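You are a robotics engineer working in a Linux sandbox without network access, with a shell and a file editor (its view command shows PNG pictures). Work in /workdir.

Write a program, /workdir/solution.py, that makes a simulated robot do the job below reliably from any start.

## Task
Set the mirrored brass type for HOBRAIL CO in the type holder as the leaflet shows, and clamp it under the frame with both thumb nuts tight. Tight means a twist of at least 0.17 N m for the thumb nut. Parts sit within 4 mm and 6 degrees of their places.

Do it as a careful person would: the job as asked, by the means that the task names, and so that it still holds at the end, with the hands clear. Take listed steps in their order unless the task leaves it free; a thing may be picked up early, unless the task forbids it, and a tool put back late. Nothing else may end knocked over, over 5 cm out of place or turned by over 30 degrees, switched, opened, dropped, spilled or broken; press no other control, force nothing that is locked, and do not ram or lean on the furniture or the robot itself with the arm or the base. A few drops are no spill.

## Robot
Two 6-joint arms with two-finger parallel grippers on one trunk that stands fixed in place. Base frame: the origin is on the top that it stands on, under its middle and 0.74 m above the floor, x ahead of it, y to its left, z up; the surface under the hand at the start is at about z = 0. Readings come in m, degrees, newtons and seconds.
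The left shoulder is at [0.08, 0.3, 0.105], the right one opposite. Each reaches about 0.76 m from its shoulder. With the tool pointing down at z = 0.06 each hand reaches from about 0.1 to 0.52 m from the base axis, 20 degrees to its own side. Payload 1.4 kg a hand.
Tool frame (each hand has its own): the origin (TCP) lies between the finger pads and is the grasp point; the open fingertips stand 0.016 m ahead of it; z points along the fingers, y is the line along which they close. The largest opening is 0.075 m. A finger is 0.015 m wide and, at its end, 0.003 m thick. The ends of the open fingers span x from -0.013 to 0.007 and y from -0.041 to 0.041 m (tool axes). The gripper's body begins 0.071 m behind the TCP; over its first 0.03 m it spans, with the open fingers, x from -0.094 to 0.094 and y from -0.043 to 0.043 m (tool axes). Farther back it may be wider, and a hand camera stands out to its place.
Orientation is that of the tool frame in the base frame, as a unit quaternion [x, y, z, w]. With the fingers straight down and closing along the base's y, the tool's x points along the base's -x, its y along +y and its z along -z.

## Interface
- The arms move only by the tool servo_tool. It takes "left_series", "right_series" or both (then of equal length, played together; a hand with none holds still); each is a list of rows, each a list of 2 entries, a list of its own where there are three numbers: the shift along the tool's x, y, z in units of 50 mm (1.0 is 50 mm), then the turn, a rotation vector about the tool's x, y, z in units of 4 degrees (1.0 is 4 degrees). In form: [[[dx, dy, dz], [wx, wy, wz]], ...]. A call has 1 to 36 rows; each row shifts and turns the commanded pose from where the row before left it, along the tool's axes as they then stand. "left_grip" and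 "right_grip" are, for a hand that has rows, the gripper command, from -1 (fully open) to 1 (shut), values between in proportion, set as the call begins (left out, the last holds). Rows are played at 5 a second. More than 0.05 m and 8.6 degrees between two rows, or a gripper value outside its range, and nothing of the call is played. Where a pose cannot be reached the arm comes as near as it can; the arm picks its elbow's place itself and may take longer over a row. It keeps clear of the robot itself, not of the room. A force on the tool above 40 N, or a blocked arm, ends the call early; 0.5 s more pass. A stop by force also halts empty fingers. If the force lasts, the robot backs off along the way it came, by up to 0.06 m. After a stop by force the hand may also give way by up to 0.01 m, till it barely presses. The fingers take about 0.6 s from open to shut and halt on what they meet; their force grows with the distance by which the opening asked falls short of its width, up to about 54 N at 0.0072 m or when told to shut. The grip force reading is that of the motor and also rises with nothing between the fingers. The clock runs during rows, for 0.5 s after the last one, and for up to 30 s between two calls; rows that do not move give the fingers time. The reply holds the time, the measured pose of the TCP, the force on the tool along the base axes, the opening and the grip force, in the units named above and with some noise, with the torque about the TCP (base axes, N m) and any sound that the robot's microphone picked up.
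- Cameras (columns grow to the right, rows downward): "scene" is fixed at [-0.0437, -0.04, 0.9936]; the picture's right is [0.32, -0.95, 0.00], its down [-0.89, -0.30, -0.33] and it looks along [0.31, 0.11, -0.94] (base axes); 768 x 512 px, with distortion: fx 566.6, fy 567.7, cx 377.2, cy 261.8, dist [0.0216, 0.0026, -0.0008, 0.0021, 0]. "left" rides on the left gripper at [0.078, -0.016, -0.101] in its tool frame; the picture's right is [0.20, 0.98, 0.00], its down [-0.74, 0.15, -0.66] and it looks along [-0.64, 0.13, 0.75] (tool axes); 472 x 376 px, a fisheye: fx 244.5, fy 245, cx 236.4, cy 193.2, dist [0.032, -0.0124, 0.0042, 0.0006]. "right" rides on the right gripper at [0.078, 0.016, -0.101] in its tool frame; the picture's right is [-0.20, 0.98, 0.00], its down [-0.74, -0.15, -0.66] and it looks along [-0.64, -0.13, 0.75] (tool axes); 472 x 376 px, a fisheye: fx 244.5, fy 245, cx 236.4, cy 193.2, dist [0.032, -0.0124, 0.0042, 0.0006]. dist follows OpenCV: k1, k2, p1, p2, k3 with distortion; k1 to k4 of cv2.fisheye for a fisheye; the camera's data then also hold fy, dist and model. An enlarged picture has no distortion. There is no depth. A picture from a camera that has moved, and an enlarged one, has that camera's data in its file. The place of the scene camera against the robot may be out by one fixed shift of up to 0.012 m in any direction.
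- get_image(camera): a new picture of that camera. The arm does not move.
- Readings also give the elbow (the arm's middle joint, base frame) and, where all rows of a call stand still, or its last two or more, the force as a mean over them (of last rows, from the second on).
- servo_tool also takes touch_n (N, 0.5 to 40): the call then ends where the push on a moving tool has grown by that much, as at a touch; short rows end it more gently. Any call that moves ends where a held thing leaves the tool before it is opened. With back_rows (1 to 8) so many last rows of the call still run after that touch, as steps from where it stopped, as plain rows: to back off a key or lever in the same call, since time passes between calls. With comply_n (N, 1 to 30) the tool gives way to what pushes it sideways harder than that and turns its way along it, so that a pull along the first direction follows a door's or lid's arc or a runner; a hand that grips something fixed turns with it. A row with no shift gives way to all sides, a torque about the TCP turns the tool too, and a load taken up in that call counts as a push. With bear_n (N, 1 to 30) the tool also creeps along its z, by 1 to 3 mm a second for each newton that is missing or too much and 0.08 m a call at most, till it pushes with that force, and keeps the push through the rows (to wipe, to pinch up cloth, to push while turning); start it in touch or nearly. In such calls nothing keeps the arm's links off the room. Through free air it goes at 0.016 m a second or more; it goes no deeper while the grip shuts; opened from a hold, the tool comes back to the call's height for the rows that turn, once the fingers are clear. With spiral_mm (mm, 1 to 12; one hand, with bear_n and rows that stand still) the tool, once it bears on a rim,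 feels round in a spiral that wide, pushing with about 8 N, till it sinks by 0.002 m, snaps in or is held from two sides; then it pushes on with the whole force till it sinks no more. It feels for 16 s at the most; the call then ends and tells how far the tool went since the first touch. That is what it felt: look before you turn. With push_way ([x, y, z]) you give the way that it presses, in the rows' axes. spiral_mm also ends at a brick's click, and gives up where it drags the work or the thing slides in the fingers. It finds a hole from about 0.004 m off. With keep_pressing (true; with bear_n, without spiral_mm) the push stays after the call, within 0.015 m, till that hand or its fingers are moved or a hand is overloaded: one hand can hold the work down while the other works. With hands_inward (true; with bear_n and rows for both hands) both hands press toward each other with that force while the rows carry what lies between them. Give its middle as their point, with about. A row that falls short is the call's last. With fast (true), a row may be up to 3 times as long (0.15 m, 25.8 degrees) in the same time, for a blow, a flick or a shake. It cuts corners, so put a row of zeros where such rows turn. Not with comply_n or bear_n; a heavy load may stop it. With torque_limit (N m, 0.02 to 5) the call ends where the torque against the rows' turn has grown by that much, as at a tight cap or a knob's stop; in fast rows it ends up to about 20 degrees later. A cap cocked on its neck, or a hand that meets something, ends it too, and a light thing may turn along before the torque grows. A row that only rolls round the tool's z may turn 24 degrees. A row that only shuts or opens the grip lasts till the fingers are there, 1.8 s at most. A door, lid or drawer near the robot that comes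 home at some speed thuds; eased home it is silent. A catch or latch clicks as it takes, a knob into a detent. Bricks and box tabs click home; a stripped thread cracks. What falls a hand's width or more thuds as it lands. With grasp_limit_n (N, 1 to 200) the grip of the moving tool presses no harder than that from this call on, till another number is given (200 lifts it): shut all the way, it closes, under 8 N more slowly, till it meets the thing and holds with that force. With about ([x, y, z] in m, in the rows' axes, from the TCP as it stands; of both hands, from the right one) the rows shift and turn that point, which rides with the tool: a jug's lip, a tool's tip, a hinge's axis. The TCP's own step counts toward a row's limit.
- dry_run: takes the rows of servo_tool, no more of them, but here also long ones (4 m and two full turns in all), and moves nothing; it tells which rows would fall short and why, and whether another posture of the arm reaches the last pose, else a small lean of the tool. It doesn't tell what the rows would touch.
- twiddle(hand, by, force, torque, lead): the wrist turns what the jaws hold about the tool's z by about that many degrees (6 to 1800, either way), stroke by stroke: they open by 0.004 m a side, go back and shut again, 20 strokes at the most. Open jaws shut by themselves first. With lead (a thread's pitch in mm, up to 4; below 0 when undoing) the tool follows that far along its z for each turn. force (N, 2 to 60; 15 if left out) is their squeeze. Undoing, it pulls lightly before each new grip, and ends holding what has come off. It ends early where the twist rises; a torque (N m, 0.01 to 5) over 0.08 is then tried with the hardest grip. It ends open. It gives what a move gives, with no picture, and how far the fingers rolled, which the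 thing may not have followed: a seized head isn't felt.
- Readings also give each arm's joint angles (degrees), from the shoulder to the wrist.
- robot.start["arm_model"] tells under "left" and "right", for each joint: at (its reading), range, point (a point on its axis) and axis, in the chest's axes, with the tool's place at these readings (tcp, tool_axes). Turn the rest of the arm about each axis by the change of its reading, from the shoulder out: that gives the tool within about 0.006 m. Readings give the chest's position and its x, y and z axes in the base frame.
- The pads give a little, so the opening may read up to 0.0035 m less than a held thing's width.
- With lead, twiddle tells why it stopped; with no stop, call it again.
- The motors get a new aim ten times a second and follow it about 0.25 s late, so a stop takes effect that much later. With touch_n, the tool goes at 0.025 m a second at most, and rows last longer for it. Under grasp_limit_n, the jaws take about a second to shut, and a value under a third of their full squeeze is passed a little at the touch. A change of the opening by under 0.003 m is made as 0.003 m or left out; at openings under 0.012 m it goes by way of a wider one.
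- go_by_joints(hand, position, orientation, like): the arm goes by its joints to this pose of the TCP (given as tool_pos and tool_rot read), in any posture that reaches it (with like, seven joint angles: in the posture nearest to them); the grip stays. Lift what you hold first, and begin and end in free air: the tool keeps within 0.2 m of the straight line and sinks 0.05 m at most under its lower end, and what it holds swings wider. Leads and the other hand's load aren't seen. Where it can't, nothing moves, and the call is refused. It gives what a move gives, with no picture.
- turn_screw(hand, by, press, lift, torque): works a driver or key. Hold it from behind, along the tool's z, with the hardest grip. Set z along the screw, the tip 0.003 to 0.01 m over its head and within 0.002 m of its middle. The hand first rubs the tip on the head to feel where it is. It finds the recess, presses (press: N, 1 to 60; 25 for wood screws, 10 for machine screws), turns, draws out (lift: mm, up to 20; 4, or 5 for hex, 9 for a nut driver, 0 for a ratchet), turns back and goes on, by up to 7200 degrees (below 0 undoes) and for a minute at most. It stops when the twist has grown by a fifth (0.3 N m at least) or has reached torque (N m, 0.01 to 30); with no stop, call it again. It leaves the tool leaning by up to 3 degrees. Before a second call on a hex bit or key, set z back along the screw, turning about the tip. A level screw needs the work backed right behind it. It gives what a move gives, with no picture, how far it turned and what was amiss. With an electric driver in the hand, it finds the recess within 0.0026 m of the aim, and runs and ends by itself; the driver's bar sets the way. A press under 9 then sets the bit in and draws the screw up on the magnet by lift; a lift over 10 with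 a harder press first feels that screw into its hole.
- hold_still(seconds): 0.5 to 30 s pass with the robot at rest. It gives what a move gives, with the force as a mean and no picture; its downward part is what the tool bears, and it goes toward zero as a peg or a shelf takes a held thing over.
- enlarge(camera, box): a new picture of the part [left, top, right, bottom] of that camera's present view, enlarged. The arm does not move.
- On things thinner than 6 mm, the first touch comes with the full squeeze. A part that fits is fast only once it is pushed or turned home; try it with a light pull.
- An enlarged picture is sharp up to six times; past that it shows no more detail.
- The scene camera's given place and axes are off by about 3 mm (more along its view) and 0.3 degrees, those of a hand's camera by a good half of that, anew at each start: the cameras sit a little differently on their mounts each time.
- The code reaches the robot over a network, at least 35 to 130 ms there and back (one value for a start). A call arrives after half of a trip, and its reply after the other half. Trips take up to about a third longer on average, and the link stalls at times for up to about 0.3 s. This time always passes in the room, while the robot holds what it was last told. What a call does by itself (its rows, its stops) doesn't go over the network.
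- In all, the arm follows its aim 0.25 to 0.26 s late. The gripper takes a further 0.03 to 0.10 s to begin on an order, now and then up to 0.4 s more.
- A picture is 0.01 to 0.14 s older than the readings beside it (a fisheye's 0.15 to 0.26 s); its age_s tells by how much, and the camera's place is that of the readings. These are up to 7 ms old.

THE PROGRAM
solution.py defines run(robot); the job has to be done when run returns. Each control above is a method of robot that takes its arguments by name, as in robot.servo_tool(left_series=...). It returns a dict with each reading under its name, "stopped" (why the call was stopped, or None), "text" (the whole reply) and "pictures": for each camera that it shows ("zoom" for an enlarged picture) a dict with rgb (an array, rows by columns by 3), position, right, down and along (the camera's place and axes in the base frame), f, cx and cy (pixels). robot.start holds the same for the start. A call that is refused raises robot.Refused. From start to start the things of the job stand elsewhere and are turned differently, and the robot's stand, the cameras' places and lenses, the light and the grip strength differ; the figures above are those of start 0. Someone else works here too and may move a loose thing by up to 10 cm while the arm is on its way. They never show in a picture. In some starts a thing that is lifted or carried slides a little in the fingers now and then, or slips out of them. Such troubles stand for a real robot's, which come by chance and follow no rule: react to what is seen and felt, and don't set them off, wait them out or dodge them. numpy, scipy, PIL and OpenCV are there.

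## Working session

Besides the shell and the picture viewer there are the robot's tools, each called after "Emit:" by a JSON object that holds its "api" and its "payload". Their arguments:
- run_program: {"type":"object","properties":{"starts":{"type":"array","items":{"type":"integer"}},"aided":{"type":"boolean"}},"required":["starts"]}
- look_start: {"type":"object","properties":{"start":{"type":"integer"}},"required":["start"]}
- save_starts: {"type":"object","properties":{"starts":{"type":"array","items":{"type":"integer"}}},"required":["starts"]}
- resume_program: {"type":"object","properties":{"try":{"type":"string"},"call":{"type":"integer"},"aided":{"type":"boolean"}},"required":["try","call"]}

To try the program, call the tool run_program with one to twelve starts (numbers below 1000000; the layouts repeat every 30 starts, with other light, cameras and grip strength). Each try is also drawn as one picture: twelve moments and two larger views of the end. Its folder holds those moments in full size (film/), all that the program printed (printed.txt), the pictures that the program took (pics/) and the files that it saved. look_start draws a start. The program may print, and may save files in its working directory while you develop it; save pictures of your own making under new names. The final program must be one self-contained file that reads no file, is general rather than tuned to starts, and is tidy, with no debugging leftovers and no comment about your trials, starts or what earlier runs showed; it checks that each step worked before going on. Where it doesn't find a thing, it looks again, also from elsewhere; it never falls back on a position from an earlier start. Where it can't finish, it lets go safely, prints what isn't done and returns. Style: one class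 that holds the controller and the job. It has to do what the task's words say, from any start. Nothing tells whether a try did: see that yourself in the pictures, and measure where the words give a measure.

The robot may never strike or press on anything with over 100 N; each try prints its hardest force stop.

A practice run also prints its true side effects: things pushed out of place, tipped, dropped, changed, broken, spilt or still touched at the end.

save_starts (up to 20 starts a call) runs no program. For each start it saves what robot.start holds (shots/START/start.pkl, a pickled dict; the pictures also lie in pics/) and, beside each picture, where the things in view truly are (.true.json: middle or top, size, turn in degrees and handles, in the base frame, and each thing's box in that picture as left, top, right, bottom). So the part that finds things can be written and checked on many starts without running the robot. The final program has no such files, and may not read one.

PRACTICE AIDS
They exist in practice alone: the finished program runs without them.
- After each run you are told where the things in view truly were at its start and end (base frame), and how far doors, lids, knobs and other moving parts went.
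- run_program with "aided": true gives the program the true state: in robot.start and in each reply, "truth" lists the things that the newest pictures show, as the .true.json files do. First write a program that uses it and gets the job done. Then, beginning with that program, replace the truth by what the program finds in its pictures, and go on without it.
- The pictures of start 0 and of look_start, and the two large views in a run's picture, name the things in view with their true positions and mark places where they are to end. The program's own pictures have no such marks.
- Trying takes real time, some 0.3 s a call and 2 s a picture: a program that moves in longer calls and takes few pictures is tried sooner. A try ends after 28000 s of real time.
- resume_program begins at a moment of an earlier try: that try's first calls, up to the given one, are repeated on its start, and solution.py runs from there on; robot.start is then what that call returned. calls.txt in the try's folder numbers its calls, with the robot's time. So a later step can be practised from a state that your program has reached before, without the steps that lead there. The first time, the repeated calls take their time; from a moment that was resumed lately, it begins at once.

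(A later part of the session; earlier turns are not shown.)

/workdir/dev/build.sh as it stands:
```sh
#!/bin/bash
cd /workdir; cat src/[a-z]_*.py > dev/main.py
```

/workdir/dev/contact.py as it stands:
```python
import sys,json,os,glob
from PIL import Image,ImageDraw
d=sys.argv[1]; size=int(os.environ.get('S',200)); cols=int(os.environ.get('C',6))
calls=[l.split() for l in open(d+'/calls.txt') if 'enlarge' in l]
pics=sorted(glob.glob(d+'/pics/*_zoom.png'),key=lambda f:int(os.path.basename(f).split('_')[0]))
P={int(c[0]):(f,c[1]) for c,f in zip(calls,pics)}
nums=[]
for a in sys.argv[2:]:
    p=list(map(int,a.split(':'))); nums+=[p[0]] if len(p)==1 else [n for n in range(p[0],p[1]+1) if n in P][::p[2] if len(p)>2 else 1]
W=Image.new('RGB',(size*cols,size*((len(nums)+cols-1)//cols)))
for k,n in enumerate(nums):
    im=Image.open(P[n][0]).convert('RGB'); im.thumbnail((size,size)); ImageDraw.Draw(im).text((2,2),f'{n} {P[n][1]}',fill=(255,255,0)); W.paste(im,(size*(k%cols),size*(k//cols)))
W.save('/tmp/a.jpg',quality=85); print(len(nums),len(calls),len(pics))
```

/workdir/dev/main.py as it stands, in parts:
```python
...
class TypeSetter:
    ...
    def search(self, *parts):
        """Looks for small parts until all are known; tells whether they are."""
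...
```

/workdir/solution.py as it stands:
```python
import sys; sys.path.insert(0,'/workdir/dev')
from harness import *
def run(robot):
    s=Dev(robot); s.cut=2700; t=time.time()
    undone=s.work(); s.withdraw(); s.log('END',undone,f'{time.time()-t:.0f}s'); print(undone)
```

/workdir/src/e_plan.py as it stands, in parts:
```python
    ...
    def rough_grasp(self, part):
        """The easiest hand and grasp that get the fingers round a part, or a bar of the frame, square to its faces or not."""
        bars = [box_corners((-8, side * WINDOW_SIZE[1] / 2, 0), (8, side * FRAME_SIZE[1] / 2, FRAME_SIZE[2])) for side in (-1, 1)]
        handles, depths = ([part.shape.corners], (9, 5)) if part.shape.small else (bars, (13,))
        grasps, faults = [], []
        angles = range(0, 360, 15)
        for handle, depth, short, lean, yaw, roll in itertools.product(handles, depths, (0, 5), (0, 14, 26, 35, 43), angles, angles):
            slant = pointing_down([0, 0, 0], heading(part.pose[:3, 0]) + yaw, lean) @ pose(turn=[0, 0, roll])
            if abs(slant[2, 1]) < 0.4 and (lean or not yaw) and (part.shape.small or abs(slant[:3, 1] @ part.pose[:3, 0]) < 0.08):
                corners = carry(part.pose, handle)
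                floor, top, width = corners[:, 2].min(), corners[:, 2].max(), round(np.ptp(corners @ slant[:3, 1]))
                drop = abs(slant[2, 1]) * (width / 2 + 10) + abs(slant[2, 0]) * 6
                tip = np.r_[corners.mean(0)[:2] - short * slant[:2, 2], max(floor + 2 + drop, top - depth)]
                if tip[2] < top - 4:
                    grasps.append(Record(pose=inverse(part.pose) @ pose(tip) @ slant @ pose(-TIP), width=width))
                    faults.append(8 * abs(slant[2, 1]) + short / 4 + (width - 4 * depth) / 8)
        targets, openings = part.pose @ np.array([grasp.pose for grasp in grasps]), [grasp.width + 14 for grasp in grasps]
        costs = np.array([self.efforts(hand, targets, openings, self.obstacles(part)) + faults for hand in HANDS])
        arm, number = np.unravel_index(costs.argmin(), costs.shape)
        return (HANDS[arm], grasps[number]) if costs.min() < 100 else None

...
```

```bash
cd /workdir; sed -i 's/itertools.product(handles, depths, (0, 5), (0, 14, 26, 35, 43), angles, angles)/itertools.product(handles, depths, shorts, (0, 14, 26, 35, 43), angles, angles)/; s/        handles, depths = (\[part.shape.corners\], (9, 5)) if part.shape.small else (bars, (13,))/        handles, depths, shorts = ([part.shape.corners], (9, 5), (0, 5, 10, 14)) if part.shape.small else (bars, (13,), (0, 5))/' src/e_plan.py; dev/build.sh; sed -i 's/^    t=time.time(); w=s.sweep_for.*/    w=None/' dev/t_rk.py; python3 dev/t_rk.py 077_start52/spot068 076_start112/spot038 076_start52/spot038 074_start112/spot348 074_start142/spot052 2>&1 | grep -v "board corners\|tracks" | cut -c1-200; python3 - <<'EOF'
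import re
t=open('/workdir/runs/077_start52/calls.txt').read().split('\n')
for l in t[499:512]: print(l[:150])
EOF
```

```text
077_start52/spot068 [122.43 353.3    6.5 ] [ 84.04 653.83] [[-0.0, 0.93, -0.38], [-0.0, -0.38, -0.93], [-1.0, 0.0, 0.0]] edge 49.56575799914512 bases [ 61.2  295.75   0.  ]
 true [('spacer block', [0.129, 0.357, 0.007], 66.0, 90)]
 rough ('left', 24, array([125.91, 357.87,   8.59]), array([[-0.27, -0.79,  0.55],
       [-0.9 ,  0.42,  0.15],
       [-0.35, -0.46, -0.82]])) 4.799463987350464
076_start112/spot038 [136.97 353.12   6.5 ] [ 83.   652.56] [[-0.0, 0.89, -0.46], [-0.0, -0.46, -0.89], [-1.0, 0.0, 0.0]] edge 49.690922794769904 bases [ 71.64 301.92   0.  ]
 true [('spacer block', [0.13, 0.348, 0.007], 63.0, 90)]
 rough ('left', 24, array([138.91, 355.23,   8.59]), array([[-0.35, -0.76,  0.55],
       [-0.85,  0.5 ,  0.15],
       [-0.39, -0.42, -0.82]])) 4.61467432975769
076_start52/spot038 [127.39 334.5    6.5 ] [ 76.19 635.51] [[-0.0, 0.93, -0.37], [-0.0, -0.37, -0.93], [-1.0, 0.0, 0.0]] edge 44.68744661357198 bases [ 61.72 295.86   0.  ]
 true [('spacer block', [0.131, 0.341, 0.007], 68.0, 90)]
 rough None 4.404972553253174
074_start112/spot348 [138.88 340.58   6.5 ] [ 76.56 643.94] [[-0.0, 0.91, -0.42], [-0.0, -0.42, -0.91], [-1.0, 0.0, 0.0]] edge 47.72765925956355 bases [ 73.61 300.56   0.  ]
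 true [('spacer block', [0.13, 0.341, 0.007], 65.0, 90)]
 rough None 4.63216757774353
074_start142/spot052 [160.93 304.44   6.5 ] [ 90.72 606.58] [[-0.0, -0.03, -1.0], [0.0, -1.0, 0.03], [-1.0, 0.0, 0.0]] edge 23.801354027428317 bases [ 70.23 302.31   0.  ]
 true [('spacer block', [0.154, 0.301, 0.007], -21.0, 90)]
 rough None 4.349505662918091
500 727.7 s enlarge
501 739.4 s servo_tool
502 742.0 s servo_tool
503 749.4 s servo_tool
504 749.5 s enlarge
505 752.1 s servo_tool
506 753.7 s servo_tool
507 761.5 s servo_tool
508 763.5 s servo_tool
509 765.3 s servo_tool
510 767.0 s servo_tool
511 769.2 s servo_tool
512 769.3 s enlarge
```

```bash
cd /workdir; S=380 C=4 python3 dev/contact.py runs/077_start52 502:512:1
```

```text
2 644 644
```

View /tmp/a.jpg

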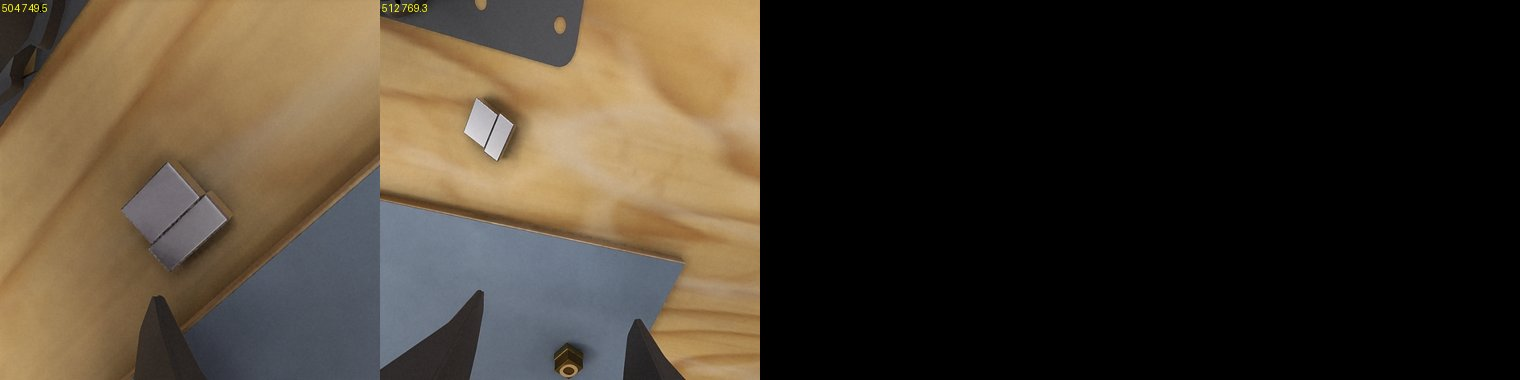

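```bash
cd /workdir; dev/build.sh; cp dev/main.py solution.py; cp dev/main.py dev/final_v1.py; python3 -m pyflakes solution.py 2>&1 | head; python3 - <<'EOF'
import ast,re
src=open('/workdir/solution.py').read(); tree=ast.parse(src)
names=[n.name for n in ast.walk(tree) if isinstance(n,ast.FunctionDef)]
print('unused:',[n for n in names if len(re.findall(r'\b'+n+r'\b',src))<2])
print('longest',max(map(len,src.split('\n'))),'lines',src.count('\n'),'classes',[n.name for n in tree.body if isinstance(n,ast.ClassDef)])
print([l.strip() for l in src.split('\n') if 'print(' in l or re.search(r'\bopen\(',l) or 'truth' in l])
EOF
```

```text
python3.13: No module named pyflakes
unused: ['__init__']
longest 144 lines 2105 classes ['TypeSetter']
['print(f"Trouble with the {name}: {error!r}")', 'print("Not done: " + ", ".join(undone) if undone else "The type is set and clamped.")']
```

Emit:
{"api": "run_program", "payload": {"starts": [181,183,185,187,189,191,195,196,198,199]}}

```text
start 181: the program ran to its end; ended at 1478 s after 842 calls; force stops 0; side effects: none; picture: runs/078_start181/film.png
truly, at the start (base frame, m): type holder middle [0.238, 0.018, 0.03], turned -108.0 degrees; letter h block middle [0.195, -0.214, 0.024], turned -19.0 degrees; letter o block middle [0.319, 0.417, 0.024], turned -143.0 degrees; letter b block middle [0.428, -0.162, 0.024], turned -102.0 degrees; letter r block middle [0.406, 0.411, 0.024], turned -139.0 degrees; letter a block middle [0.2, 0.303, 0.024], turned -160.0 degrees; letter i block middle [0.493, 0.01, 0.024], turned -126.0 degrees; letter l block middle [0.448, 0.112, 0.024], turned -32.0 degrees; spacer block middle [0.185, 0.338, 0.024], turned -98.0 degrees; letter c block middle [0.34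, -0.208, 0.024], turned 144.0 degrees; letter o block middle [0.491, 0.097, 0.024], turned 173.0 degrees; clamp frame middle [0.38, 0.09, 0.024], turned -90.0 degrees; thumb nut middle [0.439, 0.197, 0.02], turned 96.0 degrees; thumb nut middle [0.412, -0.079, 0.02], turned 61.0 degrees; type board middle [0.345, 0.09, 0.01], turned -90.0 degrees; blue t-shirt middle [0.282, -0.519, 0.032], its own corners (two of the hem, then the upper outer ends) [[0.361, -0.515, 0.001], [0.289, -0.523, 0.001], [0.233, -0.421, 0.001], [0.337, -0.596, 0.001]], the middle of its top edge [0.198, -0.497, 0.005], 20% lying open
truly, at the end (base frame, m): type holder middle [0.238, 0.017, 0.03], turned -108.0 degrees; letter h block middle [0.214, -0.057, 0.036], turned 72.0 degrees; letter o block middle [0.261, 0.089, 0.036], turned 72.0 degrees; letter b block middle [0.225, -0.021, 0.036], turned -108.0 degrees; letter r block middle [0.231, -0.006, 0.036], turned -108.0 degrees; letter a block middle [0.236, 0.012, 0.036], turned -108.0 degrees; letter i block middle [0.242, 0.028, 0.036], turned -108.0 degrees; letter l block middle [0.246, 0.041, 0.036], turned -108.0 degrees; spacer block middle [0.25, 0.054, 0.036], turned -108.0 degrees; letter c block middle [0.255, 0.069, 0.036], turned -108.0 degrees; letter o block middle [0.219, -0.038, 0.036], turned 72.0 degrees; clamp frame middle [0.238, 0.018, 0.038], turned -108.0 degrees; thumb nut middle [0.273, 0.126, 0.049], turned 16.0 degrees; thumb nut middle [0.202, -0.092, 0.049], turned 19.0 degrees; blue t-shirt middle [0.282, -0.519, 0.032], its own corners (two of the hem, then the upper outer ends) [[0.361, -0.515, 0.001], [0.289, -0.523, 0.001], [0.233, -0.421, 0.001], [0.337, -0.596, 0.001]], the middle of its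 top edge [0.198, -0.497, 0.005], 20% lying open
The type is set and clamped.

start 183: the program ran to its end; ended at 1516 s after 888 calls; force stops 0; side effects: none; picture: runs/078_start183/film.png
truly, at the start (base frame, m): type holder middle [0.222, -0.054, 0.03], turned -90.0 degrees; letter h block middle [0.197, -0.368, 0.024], turned 26.0 degrees; letter o block middle [0.244, 0.287, 0.024], turned 82.0 degrees; letter b block middle [0.351, -0.369, 0.024], turned 148.0 degrees; letter r block middle [0.297, 0.275, 0.024], turned -118.0 degrees; letter a block middle [0.13, 0.177, 0.024], turned -23.0 degrees; letter i block middle [0.384, -0.144, 0.024], turned 136.0 degrees; letter l block middle [0.336, -0.228, 0.024], turned 43.0 degrees; spacer block middle [0.237, 0.158, 0.024], turned 165.0 degrees; letter c block middle [0.261, -0.316, 0.024], turned 150.0 degrees; letter o block middle [0.427, 0.105, 0.024], turned 45.0 degrees; clamp frame middle [0.327, -0.053, 0.024], turned -90.0 degrees; thumb nut middle [0.427, -0.15, 0.02], turned -31.0 degrees; thumb nut middle [0.424, -0.069, 0.02], turned 101.0 degrees; type leaflet middle [0.565, -0.06, 0.133], turned -90.0 degrees; type board middle [0.292, -0.053, 0.01], turned -90.0 degrees
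truly, at the end (base frame, m): type holder middle [0.222, -0.053, 0.03], turned -90.0 degrees; letter h block middle [0.222, -0.131, 0.036], turned 90.0 degrees; letter o block middle [0.222, 0.022, 0.036], turned 90.0 degrees; letter b block middle [0.222, -0.093, 0.036], turned -90.0 degrees; letter r block middle [0.222, -0.077, 0.036], turned -90.0 degrees; letter a block middle [0.222, -0.058, 0.036], turned -90.0 degrees; letter i block middle [0.222, -0.041, 0.036], turned -90.0 degrees; letter l block middle [0.222, -0.028, 0.036], turned -90.0 degrees; spacer block middle [0.222, -0.014, 0.036], turned 90.0 degrees; letter c block middle [0.222, 0.002, 0.036], turned -90.0 degrees; letter o block middle [0.222, -0.111, 0.036], turned -90.0 degrees; clamp frame middle [0.222, -0.052, 0.038], turned -90.0 degrees; thumb nut middle [0.222, 0.062, 0.049], turned 140.0 degrees; thumb nut middle [0.222, -0.168, 0.049], turned -161.0 degrees; blue t-shirt middle [0.232, -0.669, 0.032], its own corners (two of the hem, then the upper outer ends) [[0.311, -0.665, 0.001], [0.239, -0.673, 0.001], [0.183, -0.571, 0.001], [0.287, -0.746, 0.001]], the middle of its top edge [0.148, -0.647, 0.005], 20% lying open
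The type is set and clamped.

start 185: the program ran to its end; ended at 1519 s after 849 calls; force stops 0; side effects: none; picture: runs/078_start185/film.png
truly, at the start (base frame, m): type holder middle [0.236, -0.01, 0.03], turned 101.0 degrees; letter h block middle [0.244, -0.264, 0.024], turned 116.0 degrees; letter o block middle [0.219, 0.394, 0.024], turned -60.0 degrees; letter b block middle [0.345, -0.336, 0.024], turned 148.0 degrees; letter r block middle [0.35, 0.288, 0.024], turned 61.0 degrees; letter a block middle [0.256, 0.256, 0.024], turned -102.0 degrees; letter i block middle [0.41, 0.022, 0.024], turned 100.0 degrees; letter l block middle [0.328, -0.151, 0.024], turned 109.0 degrees; spacer block middle [0.203, 0.265, 0.024], turned 161.0 degrees; letter c block middle [0.202, -0.226, 0.024], turned -68.0 degrees; letter o block middle [0.386, 0.216, 0.024], turned -166.0 degrees; clamp frame middle [0.358, 0.022, 0.024], turned -88.0 degrees; thumb nut middle [0.443, 0.233, 0.02], turned -152.0 degrees; thumb nut middle [0.45, -0.154, 0.02], turned -50.0 degrees; type board middle [0.323, 0.021, 0.01], turned -88.0 degrees; blue t-shirt middle [0.282, -0.569, 0.032], its own corners (two of the hem, then the upper outer ends) [[0.361, -0.565, 0.001], [0.289, -0.573, 0.001], [0.233, -0.471, 0.001], [0.337, -0.646, 0.001]], the middle of its top edge [0.198, -0.547, 0.005], 20% lying open
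truly, at the end (base frame, m): type holder middle [0.236, -0.01, 0.03], turned 101.0 degrees; letter h block middle [0.251, -0.087, 0.036], turned -79.0 degrees; letter o block middle [0.221, 0.063, 0.036], turned -79.0 degrees; letter b block middle [0.244, -0.05, 0.036], turned -79.0 degrees; letter r block middle [0.24, -0.034, 0.036], turned -79.0 degrees; letter a block middle [0.237, -0.015, 0.036], turned -79.0 degrees; letter i block middle [0.233, 0.001, 0.036], turned 101.0 degrees; letter l block middle [0.231, 0.014, 0.036], turned -79.0 degrees; spacer block middle [0.228, 0.028, 0.036], turned -79.0 degrees; letter c block middle [0.225, 0.044, 0.036], turned -79.0 degrees; letter o block middle [0.247, -0.068, 0.036], turned 101.0 degrees; clamp frame middle [0.235, -0.011, 0.038], turned -79.0 degrees; thumb nut middle [0.213, 0.102, 0.049], turned -94.0 degrees; thumb nut middle [0.258, -0.123, 0.049], turned -101.0 degrees; blue t-shirt middle [0.282, -0.569, 0.032], its own corners (two of the hem, then the upper outer ends) [[0.361, -0.565, 0.001], [0.289, -0.573, 0.001], [0.233, -0.471, 0.001], [0.337, -0.646, 0.001]], the middle of its top edge [0.198, -0.547, 0.005], 20% lying open
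The type is set and clamped.

start 187: the program ran to its end; ended at 1561 s after 889 calls; force stops 0; side effects: none; picture: runs/078_start187/film.png
truly, at the start (base frame, m): type holder middle [0.275, 0.04, 0.03], turned -90.0 degrees; letter h block middle [0.282, -0.355, 0.024], turned -123.0 degrees; letter o block middle [0.294, 0.43, 0.024], turned -50.0 degrees; letter b block middle [0.366, -0.282, 0.024], turned -178.0 degrees; letter r block middle [0.362, 0.375, 0.024], turned -96.0 degrees; letter a block middle [0.219, 0.246, 0.024], turned -166.0 degrees; letter i block middle [0.494, -0.078, 0.024], turned -43.0 degrees; letter l block middle [0.459, -0.115, 0.024], turned -114.0 degrees; spacer block middle [0.224, 0.282, 0.024], turned -89.0 degrees; letter c block middle [0.308, -0.267, 0.024], turned -124.0 degrees; letter o block middle [0.461, 0.034, 0.024], turned 138.0 degrees; clamp frame middle [0.38, 0.04, 0.024], turned -90.0 degrees; thumb nut middle [0.433, 0.096, 0.02], turned 19.0 degrees; thumb nut middle [0.461, -0.025, 0.02], turned 138.0 degrees; type board middle [0.345, 0.04, 0.01], turned -90.0 degrees; blue t-shirt middle [0.282, -0.569, 0.032], its own corners (two of the hem, then the upper outer ends) [[0.361, -0.565, 0.001], [0.289, -0.573, 0.001], [0.233, -0.471, 0.001], [0.337, -0.646, 0.001]], the middle of its top edge [0.198, -0.547, 0.005], 20% lying open
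truly, at the end (base frame, m): type holder middle [0.275, 0.04, 0.03], turned -90.0 degrees; letter h block middle [0.275, -0.038, 0.036], turned -90.0 degrees; letter o block middle [0.274, 0.114, 0.036], turned 90.0 degrees; letter b block middle [0.275, -0.001, 0.036], turned -90.0 degrees; letter r block middle [0.275, 0.015, 0.036], turned -90.0 degrees; letter a block middle [0.275, 0.035, 0.036], turned -90.0 degrees; letter i block middle [0.275, 0.051, 0.036], turned 90.0 degrees; letter l block middle [0.275, 0.065, 0.036], turned -90.0 degrees; spacer block middle [0.275, 0.078, 0.036], turned -90.0 degrees; letter c block middle [0.274, 0.095, 0.036], turned -90.0 degrees; letter o block middle [0.275, -0.019, 0.036], turned 90.0 degrees; clamp frame middle [0.275, 0.04, 0.038], turned -90.0 degrees; thumb nut middle [0.274, 0.154, 0.049], turned -83.0 degrees; thumb nut middle [0.275, -0.075, 0.049], turned 74.0 degrees; blue t-shirt middle [0.282, -0.569, 0.032], its own corners (two of the hem, then the upper outer ends) [[0.361, -0.565, 0.001], [0.289, -0.573, 0.001], [0.233, -0.471, 0.001], [0.337, -0.646, 0.001]], the middle of its top edge [0.198, -0.547, 0.005], 20% lying open
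The type is set and clamped.

start 189: the program ran to its end; ended at 1662 s after 997 calls; force stops 0; side effects: none; picture: runs/078_start189/film.png
truly, at the start (base frame, m): type holder middle [0.238, 0.09, 0.03], turned 123.0 degrees; letter h block middle [0.211, -0.15, 0.024], turned -138.0 degrees; letter o block middle [0.327, 0.375, 0.024], turned -95.0 degrees; letter b block middle [0.428, -0.159, 0.024], turned -85.0 degrees; letter r block middle [0.35, 0.454, 0.024], turned 112.0 degrees; letter a block middle [0.256, 0.339, 0.024], turned -4.0 degrees; letter i block middle [0.45, 0.097, 0.024], turned -89.0 degrees; letter l block middle [0.453, -0.068, 0.024], turned 37.0 degrees; spacer block middle [0.191, 0.299, 0.024], turned 56.0 degrees; letter c block middle [0.332, -0.264, 0.024], turned -79.0 degrees; letter o block middle [0.412, 0.284, 0.024], turned 17.0 degrees; clamp frame middle [0.375, 0.094, 0.024], turned -90.0 degrees; thumb nut middle [0.371, 0.267, 0.02], turned -5.0 degrees; thumb nut middle [0.469, 0.021, 0.02], turned -81.0 degrees; type board middle [0.34, 0.094, 0.01], turned -90.0 degrees; blue t-shirt middle [0.282, -0.519, 0.032], its own corners (two of the hem, then the upper outer ends) [[0.361, -0.515, 0.001], [0.289, -0.523, 0.001], [0.233, -0.421, 0.001], [0.337, -0.596, 0.001]], the middle of its top edge [0.198, -0.497, 0.005], 20% lying open
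truly, at the end (base frame, m): type holder middle [0.239, 0.089, 0.03], turned 123.0 degrees; letter h block middle [0.281, 0.024, 0.036], turned 123.0 degrees; letter o block middle [0.197, 0.153, 0.036], turned 123.0 degrees; letter b block middle [0.261, 0.055, 0.036], turned -57.0 degrees; letter r block middle [0.252, 0.069, 0.036], turned -57.0 degrees; letter a block middle [0.241, 0.085, 0.036], turned -57.0 degrees; letter i block middle [0.232, 0.099, 0.036], turned -57.0 degrees; letter l block middle [0.225, 0.11, 0.036], turned -57.0 degrees; spacer block middle [0.218, 0.122, 0.036], turned -57.0 degrees; letter c block middle [0.209, 0.136, 0.036], turned -57.0 degrees; letter o block middle [0.27, 0.04, 0.036], turned -57.0 degrees; clamp frame middle [0.238, 0.09, 0.038], turned -57.0 degrees; thumb nut middle [0.177, 0.186, 0.049], turned -115.0 degrees; thumb nut middle [0.301, -0.007, 0.049], turned 171.0 degrees; blue t-shirt middle [0.282, -0.519, 0.032], its own corners (two of the hem, then the upper outer ends) [[0.361, -0.515, 0.001], [0.289, -0.523, 0.001], [0.233, -0.421, 0.001], [0.337, -0.596, 0.001]], the middle of its top edge [0.198, -0.497, 0.005], 20% lying open
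The type is set and clamped.

start 191: the program ran to its end; ended at 1399 s after 816 calls; force stops 0; side effects: none; picture: runs/078_start191/film.png
truly, at the start (base frame, m): type holder middle [0.275, 0.09, 0.03], turned -90.0 degrees; letter h block middle [0.312, -0.283, 0.024], turned -13.0 degrees; letter o block middle [0.269, 0.446, 0.024], turned -33.0 degrees; letter b block middle [0.446, -0.166, 0.024], turned -10.0 degrees; letter r block middle [0.449, 0.392, 0.024], turned 66.0 degrees; letter a block middle [0.217, 0.33, 0.024], turned -130.0 degrees; letter i block middle [0.474, 0.015, 0.024], turned -42.0 degrees; letter l block middle [0.329, 0.023, 0.024], turned -150.0 degrees; spacer block middle [0.29, 0.335, 0.024], turned -90.0 degrees; letter c block middle [0.213, -0.189, 0.024], turned -146.0 degrees; letter o block middle [0.482, 0.28, 0.024], turned -91.0 degrees; clamp frame middle [0.38, 0.09, 0.024], turned -90.0 degrees; thumb nut middle [0.478, 0.181, 0.02], turned -115.0 degrees; thumb nut middle [0.33, -0.051, 0.02], turned -90.0 degrees; type board middle [0.345, 0.09, 0.01], turned -90.0 degrees; blue t-shirt middle [0.282, -0.519, 0.032], its own corners (two of the hem, then the upper outer ends) [[0.361, -0.515, 0.001], [0.289, -0.523, 0.001], [0.233, -0.421, 0.001], [0.337, -0.596, 0.001]], the middle of its top edge [0.198, -0.497, 0.005], 20% lying open
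truly, at the end (base frame, m): type holder middle [0.274, 0.089, 0.03], turned -90.0 degrees; letter h block middle [0.273, 0.011, 0.036], turned 90.0 degrees; letter o block middle [0.275, 0.164, 0.036], turned -90.0 degrees; letter b block middle [0.274, 0.049, 0.036], turned -90.0 degrees; letter r block middle [0.274, 0.065, 0.036], turned -90.0 degrees; letter a block middle [0.274, 0.084, 0.036], turned -90.0 degrees; letter i block middle [0.274, 0.101, 0.036], turned -90.0 degrees; letter l block middle [0.274, 0.114, 0.036], turned -90.0 degrees; spacer block middle [0.274, 0.128, 0.036], turned 90.0 degrees; letter c block middle [0.275, 0.144, 0.036], turned -90.0 degrees; letter o block middle [0.274, 0.031, 0.036], turned 90.0 degrees; clamp frame middle [0.275, 0.088, 0.038], turned -90.0 degrees; thumb nut middle [0.275, 0.204, 0.049], turned -35.0 degrees; thumb nut middle [0.273, -0.026, 0.049], turned -176.0 degrees; blue t-shirt middle [0.282, -0.519, 0.032], its own corners (two of the hem, then the upper outer ends) [[0.361, -0.515, 0.001], [0.289, -0.523, 0.001], [0.233, -0.421, 0.001], [0.337, -0.596, 0.001]], the middle of its top edge [0.198, -0.497, 0.005], 20% lying open
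The type is set and clamped.

start 195: the program ran to its end; ended at 1298 s after 722 calls; force stops 0; side effects: none; picture: runs/078_start195/film.png
truly, at the start (base frame, m): type holder middle [0.261, 0.118, 0.03], turned -94.0 degrees; letter h block middle [0.311, -0.132, 0.024], turned 77.0 degrees; letter o block middle [0.228, 0.502, 0.024], turned -98.0 degrees; letter b block middle [0.404, -0.132, 0.024], turned -103.0 degrees; letter r block middle [0.422, 0.538, 0.024], turned 89.0 degrees; letter a block middle [0.223, 0.405, 0.024], turned 50.0 degrees; letter i block middle [0.328, -0.001, 0.024], turned 173.0 degrees; letter l block middle [0.402, 0.028, 0.024], turned -116.0 degrees; spacer block middle [0.29, 0.435, 0.024], turned -90.0 degrees; letter c block middle [0.276, -0.092, 0.024], turned 29.0 degrees; letter o block middle [0.464, 0.271, 0.024], turned -144.0 degrees; clamp frame middle [0.38, 0.19, 0.024], turned -90.0 degrees; thumb nut middle [0.455, 0.167, 0.02], turned -157.0 degrees; thumb nut middle [0.393, -0.027, 0.02], turned -47.0 degrees; type board middle [0.345, 0.19, 0.01], turned -90.0 degrees; blue t-shirt middle [0.282, -0.419, 0.032], its own corners (two of the hem, then the upper outer ends) [[0.361, -0.415, 0.001], [0.289, -0.423, 0.001], [0.233, -0.321, 0.001], [0.337, -0.496, 0.001]], the middle of its top edge [0.198, -0.397, 0.005], 20% lying open
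truly, at the end (base frame, m): type holder middle [0.26, 0.117, 0.03], turned -94.0 degrees; letter h block middle [0.255, 0.039, 0.036], turned 86.0 degrees; letter o block middle [0.264, 0.191, 0.036], turned 87.0 degrees; letter b block middle [0.257, 0.076, 0.036], turned -93.0 degrees; letter r block middle [0.258, 0.092, 0.036], turned -93.0 degrees; letter a block middle [0.259, 0.112, 0.036], turned -93.0 degrees; letter i block middle [0.26, 0.128, 0.036], turned 87.0 degrees; letter l block middle [0.261, 0.142, 0.036], turned -93.0 degrees; spacer block middle [0.262, 0.155, 0.036], turned 87.0 degrees; letter c block middle [0.263, 0.171, 0.036], turned -93.0 degrees; letter o block middle [0.256, 0.058, 0.036], turned 87.0 degrees; clamp frame middle [0.26, 0.117, 0.038], turned -93.0 degrees; thumb nut middle [0.267, 0.231, 0.049], turned 142.0 degrees; thumb nut middle [0.252, 0.002, 0.049], turned -92.0 degrees; blue t-shirt middle [0.282, -0.419, 0.032], its own corners (two of the hem, then the upper outer ends) [[0.361, -0.415, 0.001], [0.289, -0.423, 0.001], [0.233, -0.321, 0.001], [0.337, -0.496, 0.001]], the middle of its top edge [0.198, -0.397, 0.005], 20% lying open; type board middle [0.345, 0.19, 0.01], turned -90.0 degrees
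The type is set and clamped.

start 196: the program ran to its end; ended at 1632 s after 958 calls; force stops 0; side effects: none; picture: runs/078_start196/film.png
truly, at the start (base frame, m): type holder middle [0.141, -0.052, 0.03], turned 87.0 degrees; letter h block middle [0.147, -0.212, 0.024], turned -111.0 degrees; letter o block middle [0.169, 0.356, 0.024], turned 59.0 degrees; letter b block middle [0.382, -0.17, 0.024], turned 2.0 degrees; letter r block middle [0.29, 0.314, 0.024], turned -76.0 degrees; letter a block middle [0.188, 0.31, 0.024], turned -121.0 degrees; letter i block middle [0.432, -0.074, 0.024], turned -63.0 degrees; letter l block middle [0.331, -0.065, 0.024], turned 117.0 degrees; spacer block middle [0.24, 0.335, 0.024], turned -90.0 degrees; letter c block middle [0.274, -0.261, 0.024], turned 75.0 degrees; letter o block middle [0.398, 0.128, 0.024], turned 174.0 degrees; clamp frame middle [0.33, 0.09, 0.024], turned -90.0 degrees; thumb nut middle [0.418, 0.179, 0.02], turned -112.0 degrees; thumb nut middle [0.417, 0.052, 0.02], turned -55.0 degrees; type board middle [0.295, 0.09, 0.01], turned -90.0 degrees; type leaflet middle [0.573, 0.074, 0.133], turned -90.0 degrees
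truly, at the end (base frame, m): type holder middle [0.144, -0.046, 0.03], turned 93.0 degrees; letter h block middle [0.147, -0.123, 0.036], turned 93.0 degrees; letter o block middle [0.14, 0.031, 0.036], turned -87.0 degrees; letter b block middle [0.146, -0.086, 0.036], turned -87.0 degrees; letter r block middle [0.145, -0.07, 0.036], turned -87.0 degrees; letter a block middle [0.143, -0.05, 0.036], turned -87.0 degrees; letter i block middle [0.143, -0.034, 0.036], turned 93.0 degrees; letter l block middle [0.142, -0.02, 0.036], turned -87.0 degrees; spacer block middle [0.142, -0.007, 0.036], turned 93.0 degrees; letter c block middle [0.141, 0.01, 0.036], turned -88.0 degrees; letter o block middle [0.146, -0.104, 0.036], turned 93.0 degrees; clamp frame middle [0.144, -0.046, 0.038], turned -87.0 degrees; thumb nut middle [0.138, 0.069, 0.049], turned 27.0 degrees; thumb nut middle [0.149, -0.16, 0.049], turned 49.0 degrees; blue t-shirt middle [0.232, -0.519, 0.032], its own corners (two of the hem, then the upper outer ends) [[0.311, -0.515, 0.001], [0.239, -0.523, 0.001], [0.183, -0.421, 0.001], [0.287, -0.596, 0.001]], the middle of its top edge [0.148, -0.497, 0.005], 20% lying open
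The type is set and clamped.

start 198: the program ran to its end; ended at 1310 s after 773 calls; force stops 0; side effects: none; picture: runs/078_start198/film.png
truly, at the start (base frame, m): type holder middle [0.236, 0.117, 0.03], turned 90.0 degrees; letter h block middle [0.325, -0.237, 0.024], turned -13.0 degrees; letter o block middle [0.316, 0.438, 0.024], turned 35.0 degrees; letter b block middle [0.465, -0.207, 0.024], turned 84.0 degrees; letter r block middle [0.366, 0.399, 0.024], turned 83.0 degrees; letter a block middle [0.22, 0.333, 0.024], turned -79.0 degrees; letter i block middle [0.316, -0.124, 0.024], turned -169.0 degrees; letter l block middle [0.33, 0.189, 0.024], turned 38.0 degrees; spacer block middle [0.29, 0.335, 0.024], turned -90.0 degrees; letter c block middle [0.191, -0.168, 0.024], turned 178.0 degrees; letter o block middle [0.477, 0.218, 0.024], turned 8.0 degrees; clamp frame middle [0.38, 0.09, 0.024], turned -90.0 degrees; thumb nut middle [0.406, 0.246, 0.02], turned -80.0 degrees; thumb nut middle [0.436, 0.093, 0.02], turned -27.0 degrees; type board middle [0.345, 0.09, 0.01], turned -90.0 degrees; blue t-shirt middle [0.282, -0.519, 0.032], its own corners (two of the hem, then the upper outer ends) [[0.361, -0.515, 0.001], [0.289, -0.523, 0.001], [0.233, -0.421, 0.001], [0.337, -0.596, 0.001]], the middle of its top edge [0.198, -0.497, 0.005], 20% lying open
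truly, at the end (base frame, m): type holder middle [0.235, 0.116, 0.03], turned 90.0 degrees; letter h block middle [0.235, 0.038, 0.036], turned 90.0 degrees; letter o block middle [0.235, 0.192, 0.036], turned -90.0 degrees; letter b block middle [0.235, 0.076, 0.036], turned -90.0 degrees; letter r block middle [0.235, 0.092, 0.036], turned -90.0 degrees; letter a block middle [0.235, 0.111, 0.036], turned -90.0 degrees; letter i block middle [0.235, 0.128, 0.036], turned -90.0 degrees; letter l block middle [0.235, 0.141, 0.036], turned -90.0 degrees; spacer block middle [0.235, 0.155, 0.036], turned 90.0 degrees; letter c block middle [0.235, 0.171, 0.036], turned -90.0 degrees; letter o block middle [0.235, 0.058, 0.036], turned -90.0 degrees; clamp frame middle [0.235, 0.117, 0.038], turned -90.0 degrees; thumb nut middle [0.236, 0.231, 0.049], turned 2.0 degrees; thumb nut middle [0.235, 0.001, 0.049], turned -128.0 degrees; blue t-shirt middle [0.282, -0.519, 0.032], its own corners (two of the hem, then the upper outer ends) [[0.361, -0.515, 0.001], [0.289, -0.523, 0.001], [0.233, -0.421, 0.001], [0.337, -0.596, 0.001]], the middle of its top edge [0.198, -0.497, 0.005], 20% lying open
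The type is set and clamped.

start 199: the program ran to its end; ended at 1528 s after 837 calls; force stops 0; side effects: none; picture: runs/078_start199/film.png
truly, at the start (base frame, m): type holder middle [0.22, 0.002, 0.03], turned 109.0 degrees; letter h block middle [0.308, -0.234, 0.024], turned -157.0 degrees; letter o block middle [0.309, 0.467, 0.024], turned 119.0 degrees; letter b block middle [0.37, -0.168, 0.024], turned -114.0 degrees; letter r block middle [0.384, 0.442, 0.024], turned 12.0 degrees; letter a block middle [0.201, 0.324, 0.024], turned 46.0 degrees; letter i block middle [0.355, -0.127, 0.024], turned 155.0 degrees; letter l block middle [0.445, 0.008, 0.024], turned 110.0 degrees; spacer block middle [0.255, 0.307, 0.024], turned -164.0 degrees; letter c block middle [0.255, -0.257, 0.024], turned 81.0 degrees; letter o block middle [0.311, 0.186, 0.024], turned 177.0 degrees; clamp frame middle [0.362, 0.084, 0.024], turned -90.0 degrees; thumb nut middle [0.46, 0.302, 0.02], turned 176.0 degrees; thumb nut middle [0.321, -0.072, 0.02], turned -5.0 degrees; type board middle [0.327, 0.084, 0.01], turned -90.0 degrees; blue t-shirt middle [0.282, -0.519, 0.032], its own corners (two of the hem, then the upper outer ends) [[0.361, -0.515, 0.001], [0.289, -0.523, 0.001], [0.233, -0.421, 0.001], [0.337, -0.596, 0.001]], the middle of its top edge [0.198, -0.497, 0.005], 20% lying open
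truly, at the end (base frame, m): type holder middle [0.221, 0.002, 0.03], turned 109.0 degrees; letter h block middle [0.246, -0.072, 0.036], turned -71.0 degrees; letter o block middle [0.196, 0.074, 0.036], turned 109.0 degrees; letter b block middle [0.234, -0.037, 0.036], turned -71.0 degrees; letter r block middle [0.229, -0.021, 0.036], turned -71.0 degrees; letter a block middle [0.222, -0.003, 0.036], turned -71.0 degrees; letter i block middle [0.217, 0.013, 0.036], turned -71.0 degrees; letter l block middle [0.213, 0.025, 0.036], turned -71.0 degrees; spacer block middle [0.208, 0.038, 0.036], turned 109.0 degrees; letter c block middle [0.203, 0.054, 0.036], turned -71.0 degrees; letter o block middle [0.24, -0.054, 0.036], turned 109.0 degrees; clamp frame middle [0.221, 0.001, 0.038], turned -71.0 degrees; thumb nut middle [0.184, 0.11, 0.049], turned -138.0 degrees; thumb nut middle [0.258, -0.107, 0.049], turned 118.0 degrees; blue t-shirt middle [0.282, -0.519, 0.032], its own corners (two of the hem, then the upper outer ends) [[0.361, -0.515, 0.001], [0.289, -0.523, 0.001], [0.233, -0.421, 0.001], [0.337, -0.596, 0.001]], the middle of its top edge [0.198, -0.497, 0.005], 20% lying open
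The type is set and clamped.
```

```bash
cd /workdir; cmp solution.py dev/final_v1.py && echo same; wc -l solution.py; ls runs | tail -14; ls runs/078_start181; for d in runs/078_*; do echo "== $d"; cat $d/printed.txt | tail -3; wc -l < $d/calls.txt; done
```

```text
same
2105 solution.py
077_start130
077_start132
077_start133
077_start52
078_start181
078_start183
078_start185
078_start187
078_start189
078_start191
078_start195
078_start196
078_start198
078_start199
calls.txt
film
film.png
pics
printed.txt
solution.py
== runs/078_start181
The type is set and clamped.
842
== runs/078_start183
The type is set and clamped.
888
== runs/078_start185
The type is set and clamped.
849
== runs/078_start187
The type is set and clamped.
889
== runs/078_start189
The type is set and clamped.
997
== runs/078_start191
The type is set and clamped.
816
== runs/078_start195
The type is set and clamped.
722
== runs/078_start196
The type is set and clamped.
958
== runs/078_start198
The type is set and clamped.
773
== runs/078_start199
The type is set and clamped.
837
```

View /workdir/runs/078_start181/film.png

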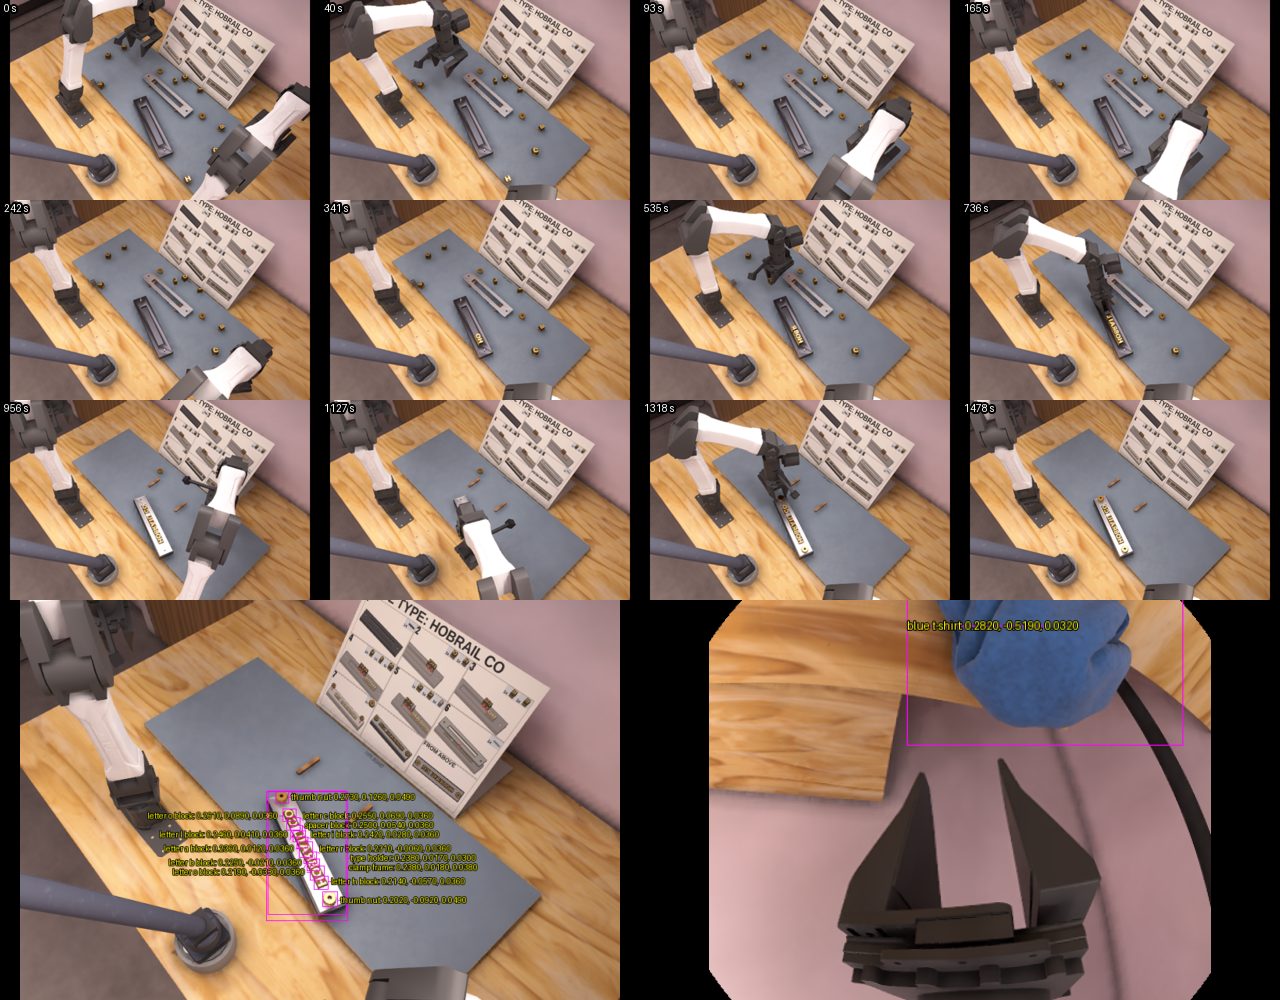

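```bash
cd /workdir; head -5 runs/078_start181/calls.txt | cut -c1-300; for d in runs/078_*; do echo "== $d $(grep -ciE 'slip|left the|leaves|thud|slid' $d/calls.txt)"; done; cat runs/078_*/calls.txt | sed -E 's/[-0-9.]+/N/g' | cut -c1-140 | sort | uniq -c | sort -rn | head -30
```

```text
1 6.3 s servo_tool
2 12.2 s servo_tool
3 12.3 s enlarge
4 17.6 s servo_tool
5 22.5 s servo_tool
== runs/078_start181 0
== runs/078_start183 0
== runs/078_start185 0
== runs/078_start187 0
== runs/078_start189 0
== runs/078_start191 0
== runs/078_start195 0
== runs/078_start196 0
== runs/078_start198 0
== runs/078_start199 0
   4862 N N s servo_tool
   3669 N N s enlarge
     40 N N s twiddle
```

Emit:
{"api": "run_program", "payload": {"starts": [202]}}

```text
start 202: the program ran to its end; ended at 1686 s after 951 calls; force stops 0; side effects: none; picture: runs/079_start202/film.png
truly, at the start (base frame, m): type holder middle [0.275, 0.09, 0.03], turned -90.0 degrees; letter h block middle [0.307, -0.286, 0.024], turned -43.0 degrees; letter o block middle [0.291, 0.441, 0.024], turned 151.0 degrees; letter b block middle [0.347, -0.161, 0.024], turned 3.0 degrees; letter r block middle [0.349, 0.402, 0.024], turned 37.0 degrees; letter a block middle [0.245, 0.337, 0.024], turned -15.0 degrees; letter i block middle [0.33, 0.061, 0.024], turned -110.0 degrees; letter l block middle [0.367, -0.081, 0.024], turned 150.0 degrees; spacer block middle [0.154, 0.301, 0.007], turned -21.0 degrees; letter c block middle [0.286, -0.229, 0.024], turned -7.0 degrees; letter o block middle [0.442, 0.222, 0.024], turned -153.0 degrees; clamp frame middle [0.38, 0.09, 0.024], turned -90.0 degrees; thumb nut middle [0.409, 0.272, 0.02], turned -124.0 degrees; thumb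 nut middle [0.431, 0.056, 0.02], turned 8.0 degrees; type board middle [0.345, 0.09, 0.01], turned -90.0 degrees; blue t-shirt middle [0.282, -0.519, 0.032], its own corners (two of the hem, then the upper outer ends) [[0.361, -0.515, 0.001], [0.289, -0.523, 0.001], [0.233, -0.421, 0.001], [0.337, -0.596, 0.001]], the middle of its top edge [0.198, -0.497, 0.005], 20% lying open
truly, at the end (base frame, m): type holder middle [0.275, 0.089, 0.03], turned -90.0 degrees; letter h block middle [0.276, 0.011, 0.036], turned 90.0 degrees; letter o block middle [0.275, 0.164, 0.036], turned 90.0 degrees; letter b block middle [0.275, 0.049, 0.036], turned 90.0 degrees; letter r block middle [0.275, 0.065, 0.036], turned -90.0 degrees; letter a block middle [0.275, 0.084, 0.036], turned -90.0 degrees; letter i block middle [0.275, 0.101, 0.036], turned -90.0 degrees; letter l block middle [0.275, 0.114, 0.036], turned -90.0 degrees; spacer block middle [0.275, 0.128, 0.036], turned -90.0 degrees; letter c block middle [0.275, 0.144, 0.036], turned -90.0 degrees; letter o block middle [0.276, 0.031, 0.036], turned 90.0 degrees; clamp frame middle [0.276, 0.089, 0.038], turned -90.0 degrees; thumb nut middle [0.275, 0.203, 0.049], turned -39.0 degrees; thumb nut middle [0.276, -0.026, 0.049], turned 88.0 degrees; blue t-shirt middle [0.282, -0.519, 0.032], its own corners (two of the hem, then the upper outer ends) [[0.361, -0.515, 0.001], [0.289, -0.523, 0.001], [0.233, -0.421, 0.001], [0.337, -0.596, 0.001]], the middle of its top edge [0.198, -0.497, 0.005], 20% lying open
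The type is set and clamped.
```

```bash
cd /workdir; ls runs/079_start202/film; ls runs/079_start202/pics | tail -5; ls runs/079_start202/pics | wc -l; ls dev | head -80; grep -n "symm\|SYMM\|180" solution.py | head -40
```

```text
00_0s.png
01_42s.png
02_96s.png
03_190s.png
04_279s.png
05_390s.png
06_560s.png
07_768s.png
08_1013s.png
09_1250s.png
10_1460s.png
11_1686s.png
992_zoom.png
997_zoom.json
997_zoom.png
999_zoom.json
999_zoom.png
790
__pycache__
a.png
b.png
ba.py
ba2.py
ba3.py
bench.py
blk.py
blocks.pkl
boards.py
build.sh
contact.py
drop.py
drop2.py
drop3.py
ed.py
err2_11.pkl
err2_3.pkl
err2_4.pkl
err_11.pkl
err_3.pkl
err_4.pkl
ev.sh
eval1.py
final_v1.py
fit1.py
fit2.py
fit3.py
fit4.py
fit5.py
fit6.py
fit7.py
fit8.py
fit_11.pkl
fit_3.pkl
fit_4.pkl
frac.txt
full.py
geo0.py
harness.py
issues.sh
last_good.py
lib0.py
main.py
o.png
one.py
rk.py
s.png
seed.txt
sheet.py
sheet0.png
sheet1.png
show.sh
snaps.txt
sp.pkl
spot_009_start0.png
spot_009_start14.png
src_bak1
src_bak2
src_bak3
src_bak4
src_bak5
src_bak6
src_bak7
src_bak8
src_bak9
src_rough
stud.py
sum.sh
t.png
t_col.py
t_depth.py
t_e.py
t_faint.py
t_k.py
t_mount.py
t_nut.py
t_nutside.py
t_one.py
t_p.py
120:    return (angle + 180) % 360 - 180
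130:    return pose(place, rotation([0, 0, yaw]) @ rotation([0, 180 - lean, 0]))
200:                  solids=solids, corners=corners, glyph=None, rests=[np.eye(4)], period=180, brass=False, faint=0.05,
238:    shape.period = 180 if letter in "HOI_" else 360
240:    turns = [(0, 0, 0), (0, 90, 0), (tipped, 0, 0), (0, 180, 0), (0, -90, 0), (-tipped, 0, 0)]
267:    shape.rests += [resting(shape.corners, turn) for turn in ((0, 90, 0), (0, 180, 0))]
269:    plumb = Record(pose=pose([0, 0, 23.5], [0, 180, 0]), width=shape.width, final=True)
279:    angles = np.add.outer([0, 90, 180, 270], [0, 15, 26, 37.5, 52.5, 64, 75]).ravel()
906:        for yaw, lean, height in itertools.product(range(-180, 180, 30), (0, 20), heights):
1000:        for _, start in self.sweep(maps, shape, guess, np.arange(0, 180, 1.5), radius, 3):
1020:        return pose([*where[:2, 3], height], [0, 0, heading(where[:3, 0]) % 180])
1191:                "flat": lambda shape: shape.rests[:len(shape.rests) - 2 * (shape.period == 180)]}[manner]
1506:            places = [self.frame_home @ pose(turn=[0, 0, yaw - heading(held[:3, 0])]) for yaw in (0, 180)]
1562:            crowding = max(0, 180 - self.reaches(track[-1:]).min()) + 2 * max(0, 35 - room[-1])
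1712:        return pose([x, y, z], rotation([roll, pitch, 0]) @ rotation([0, 0, 180]))
```

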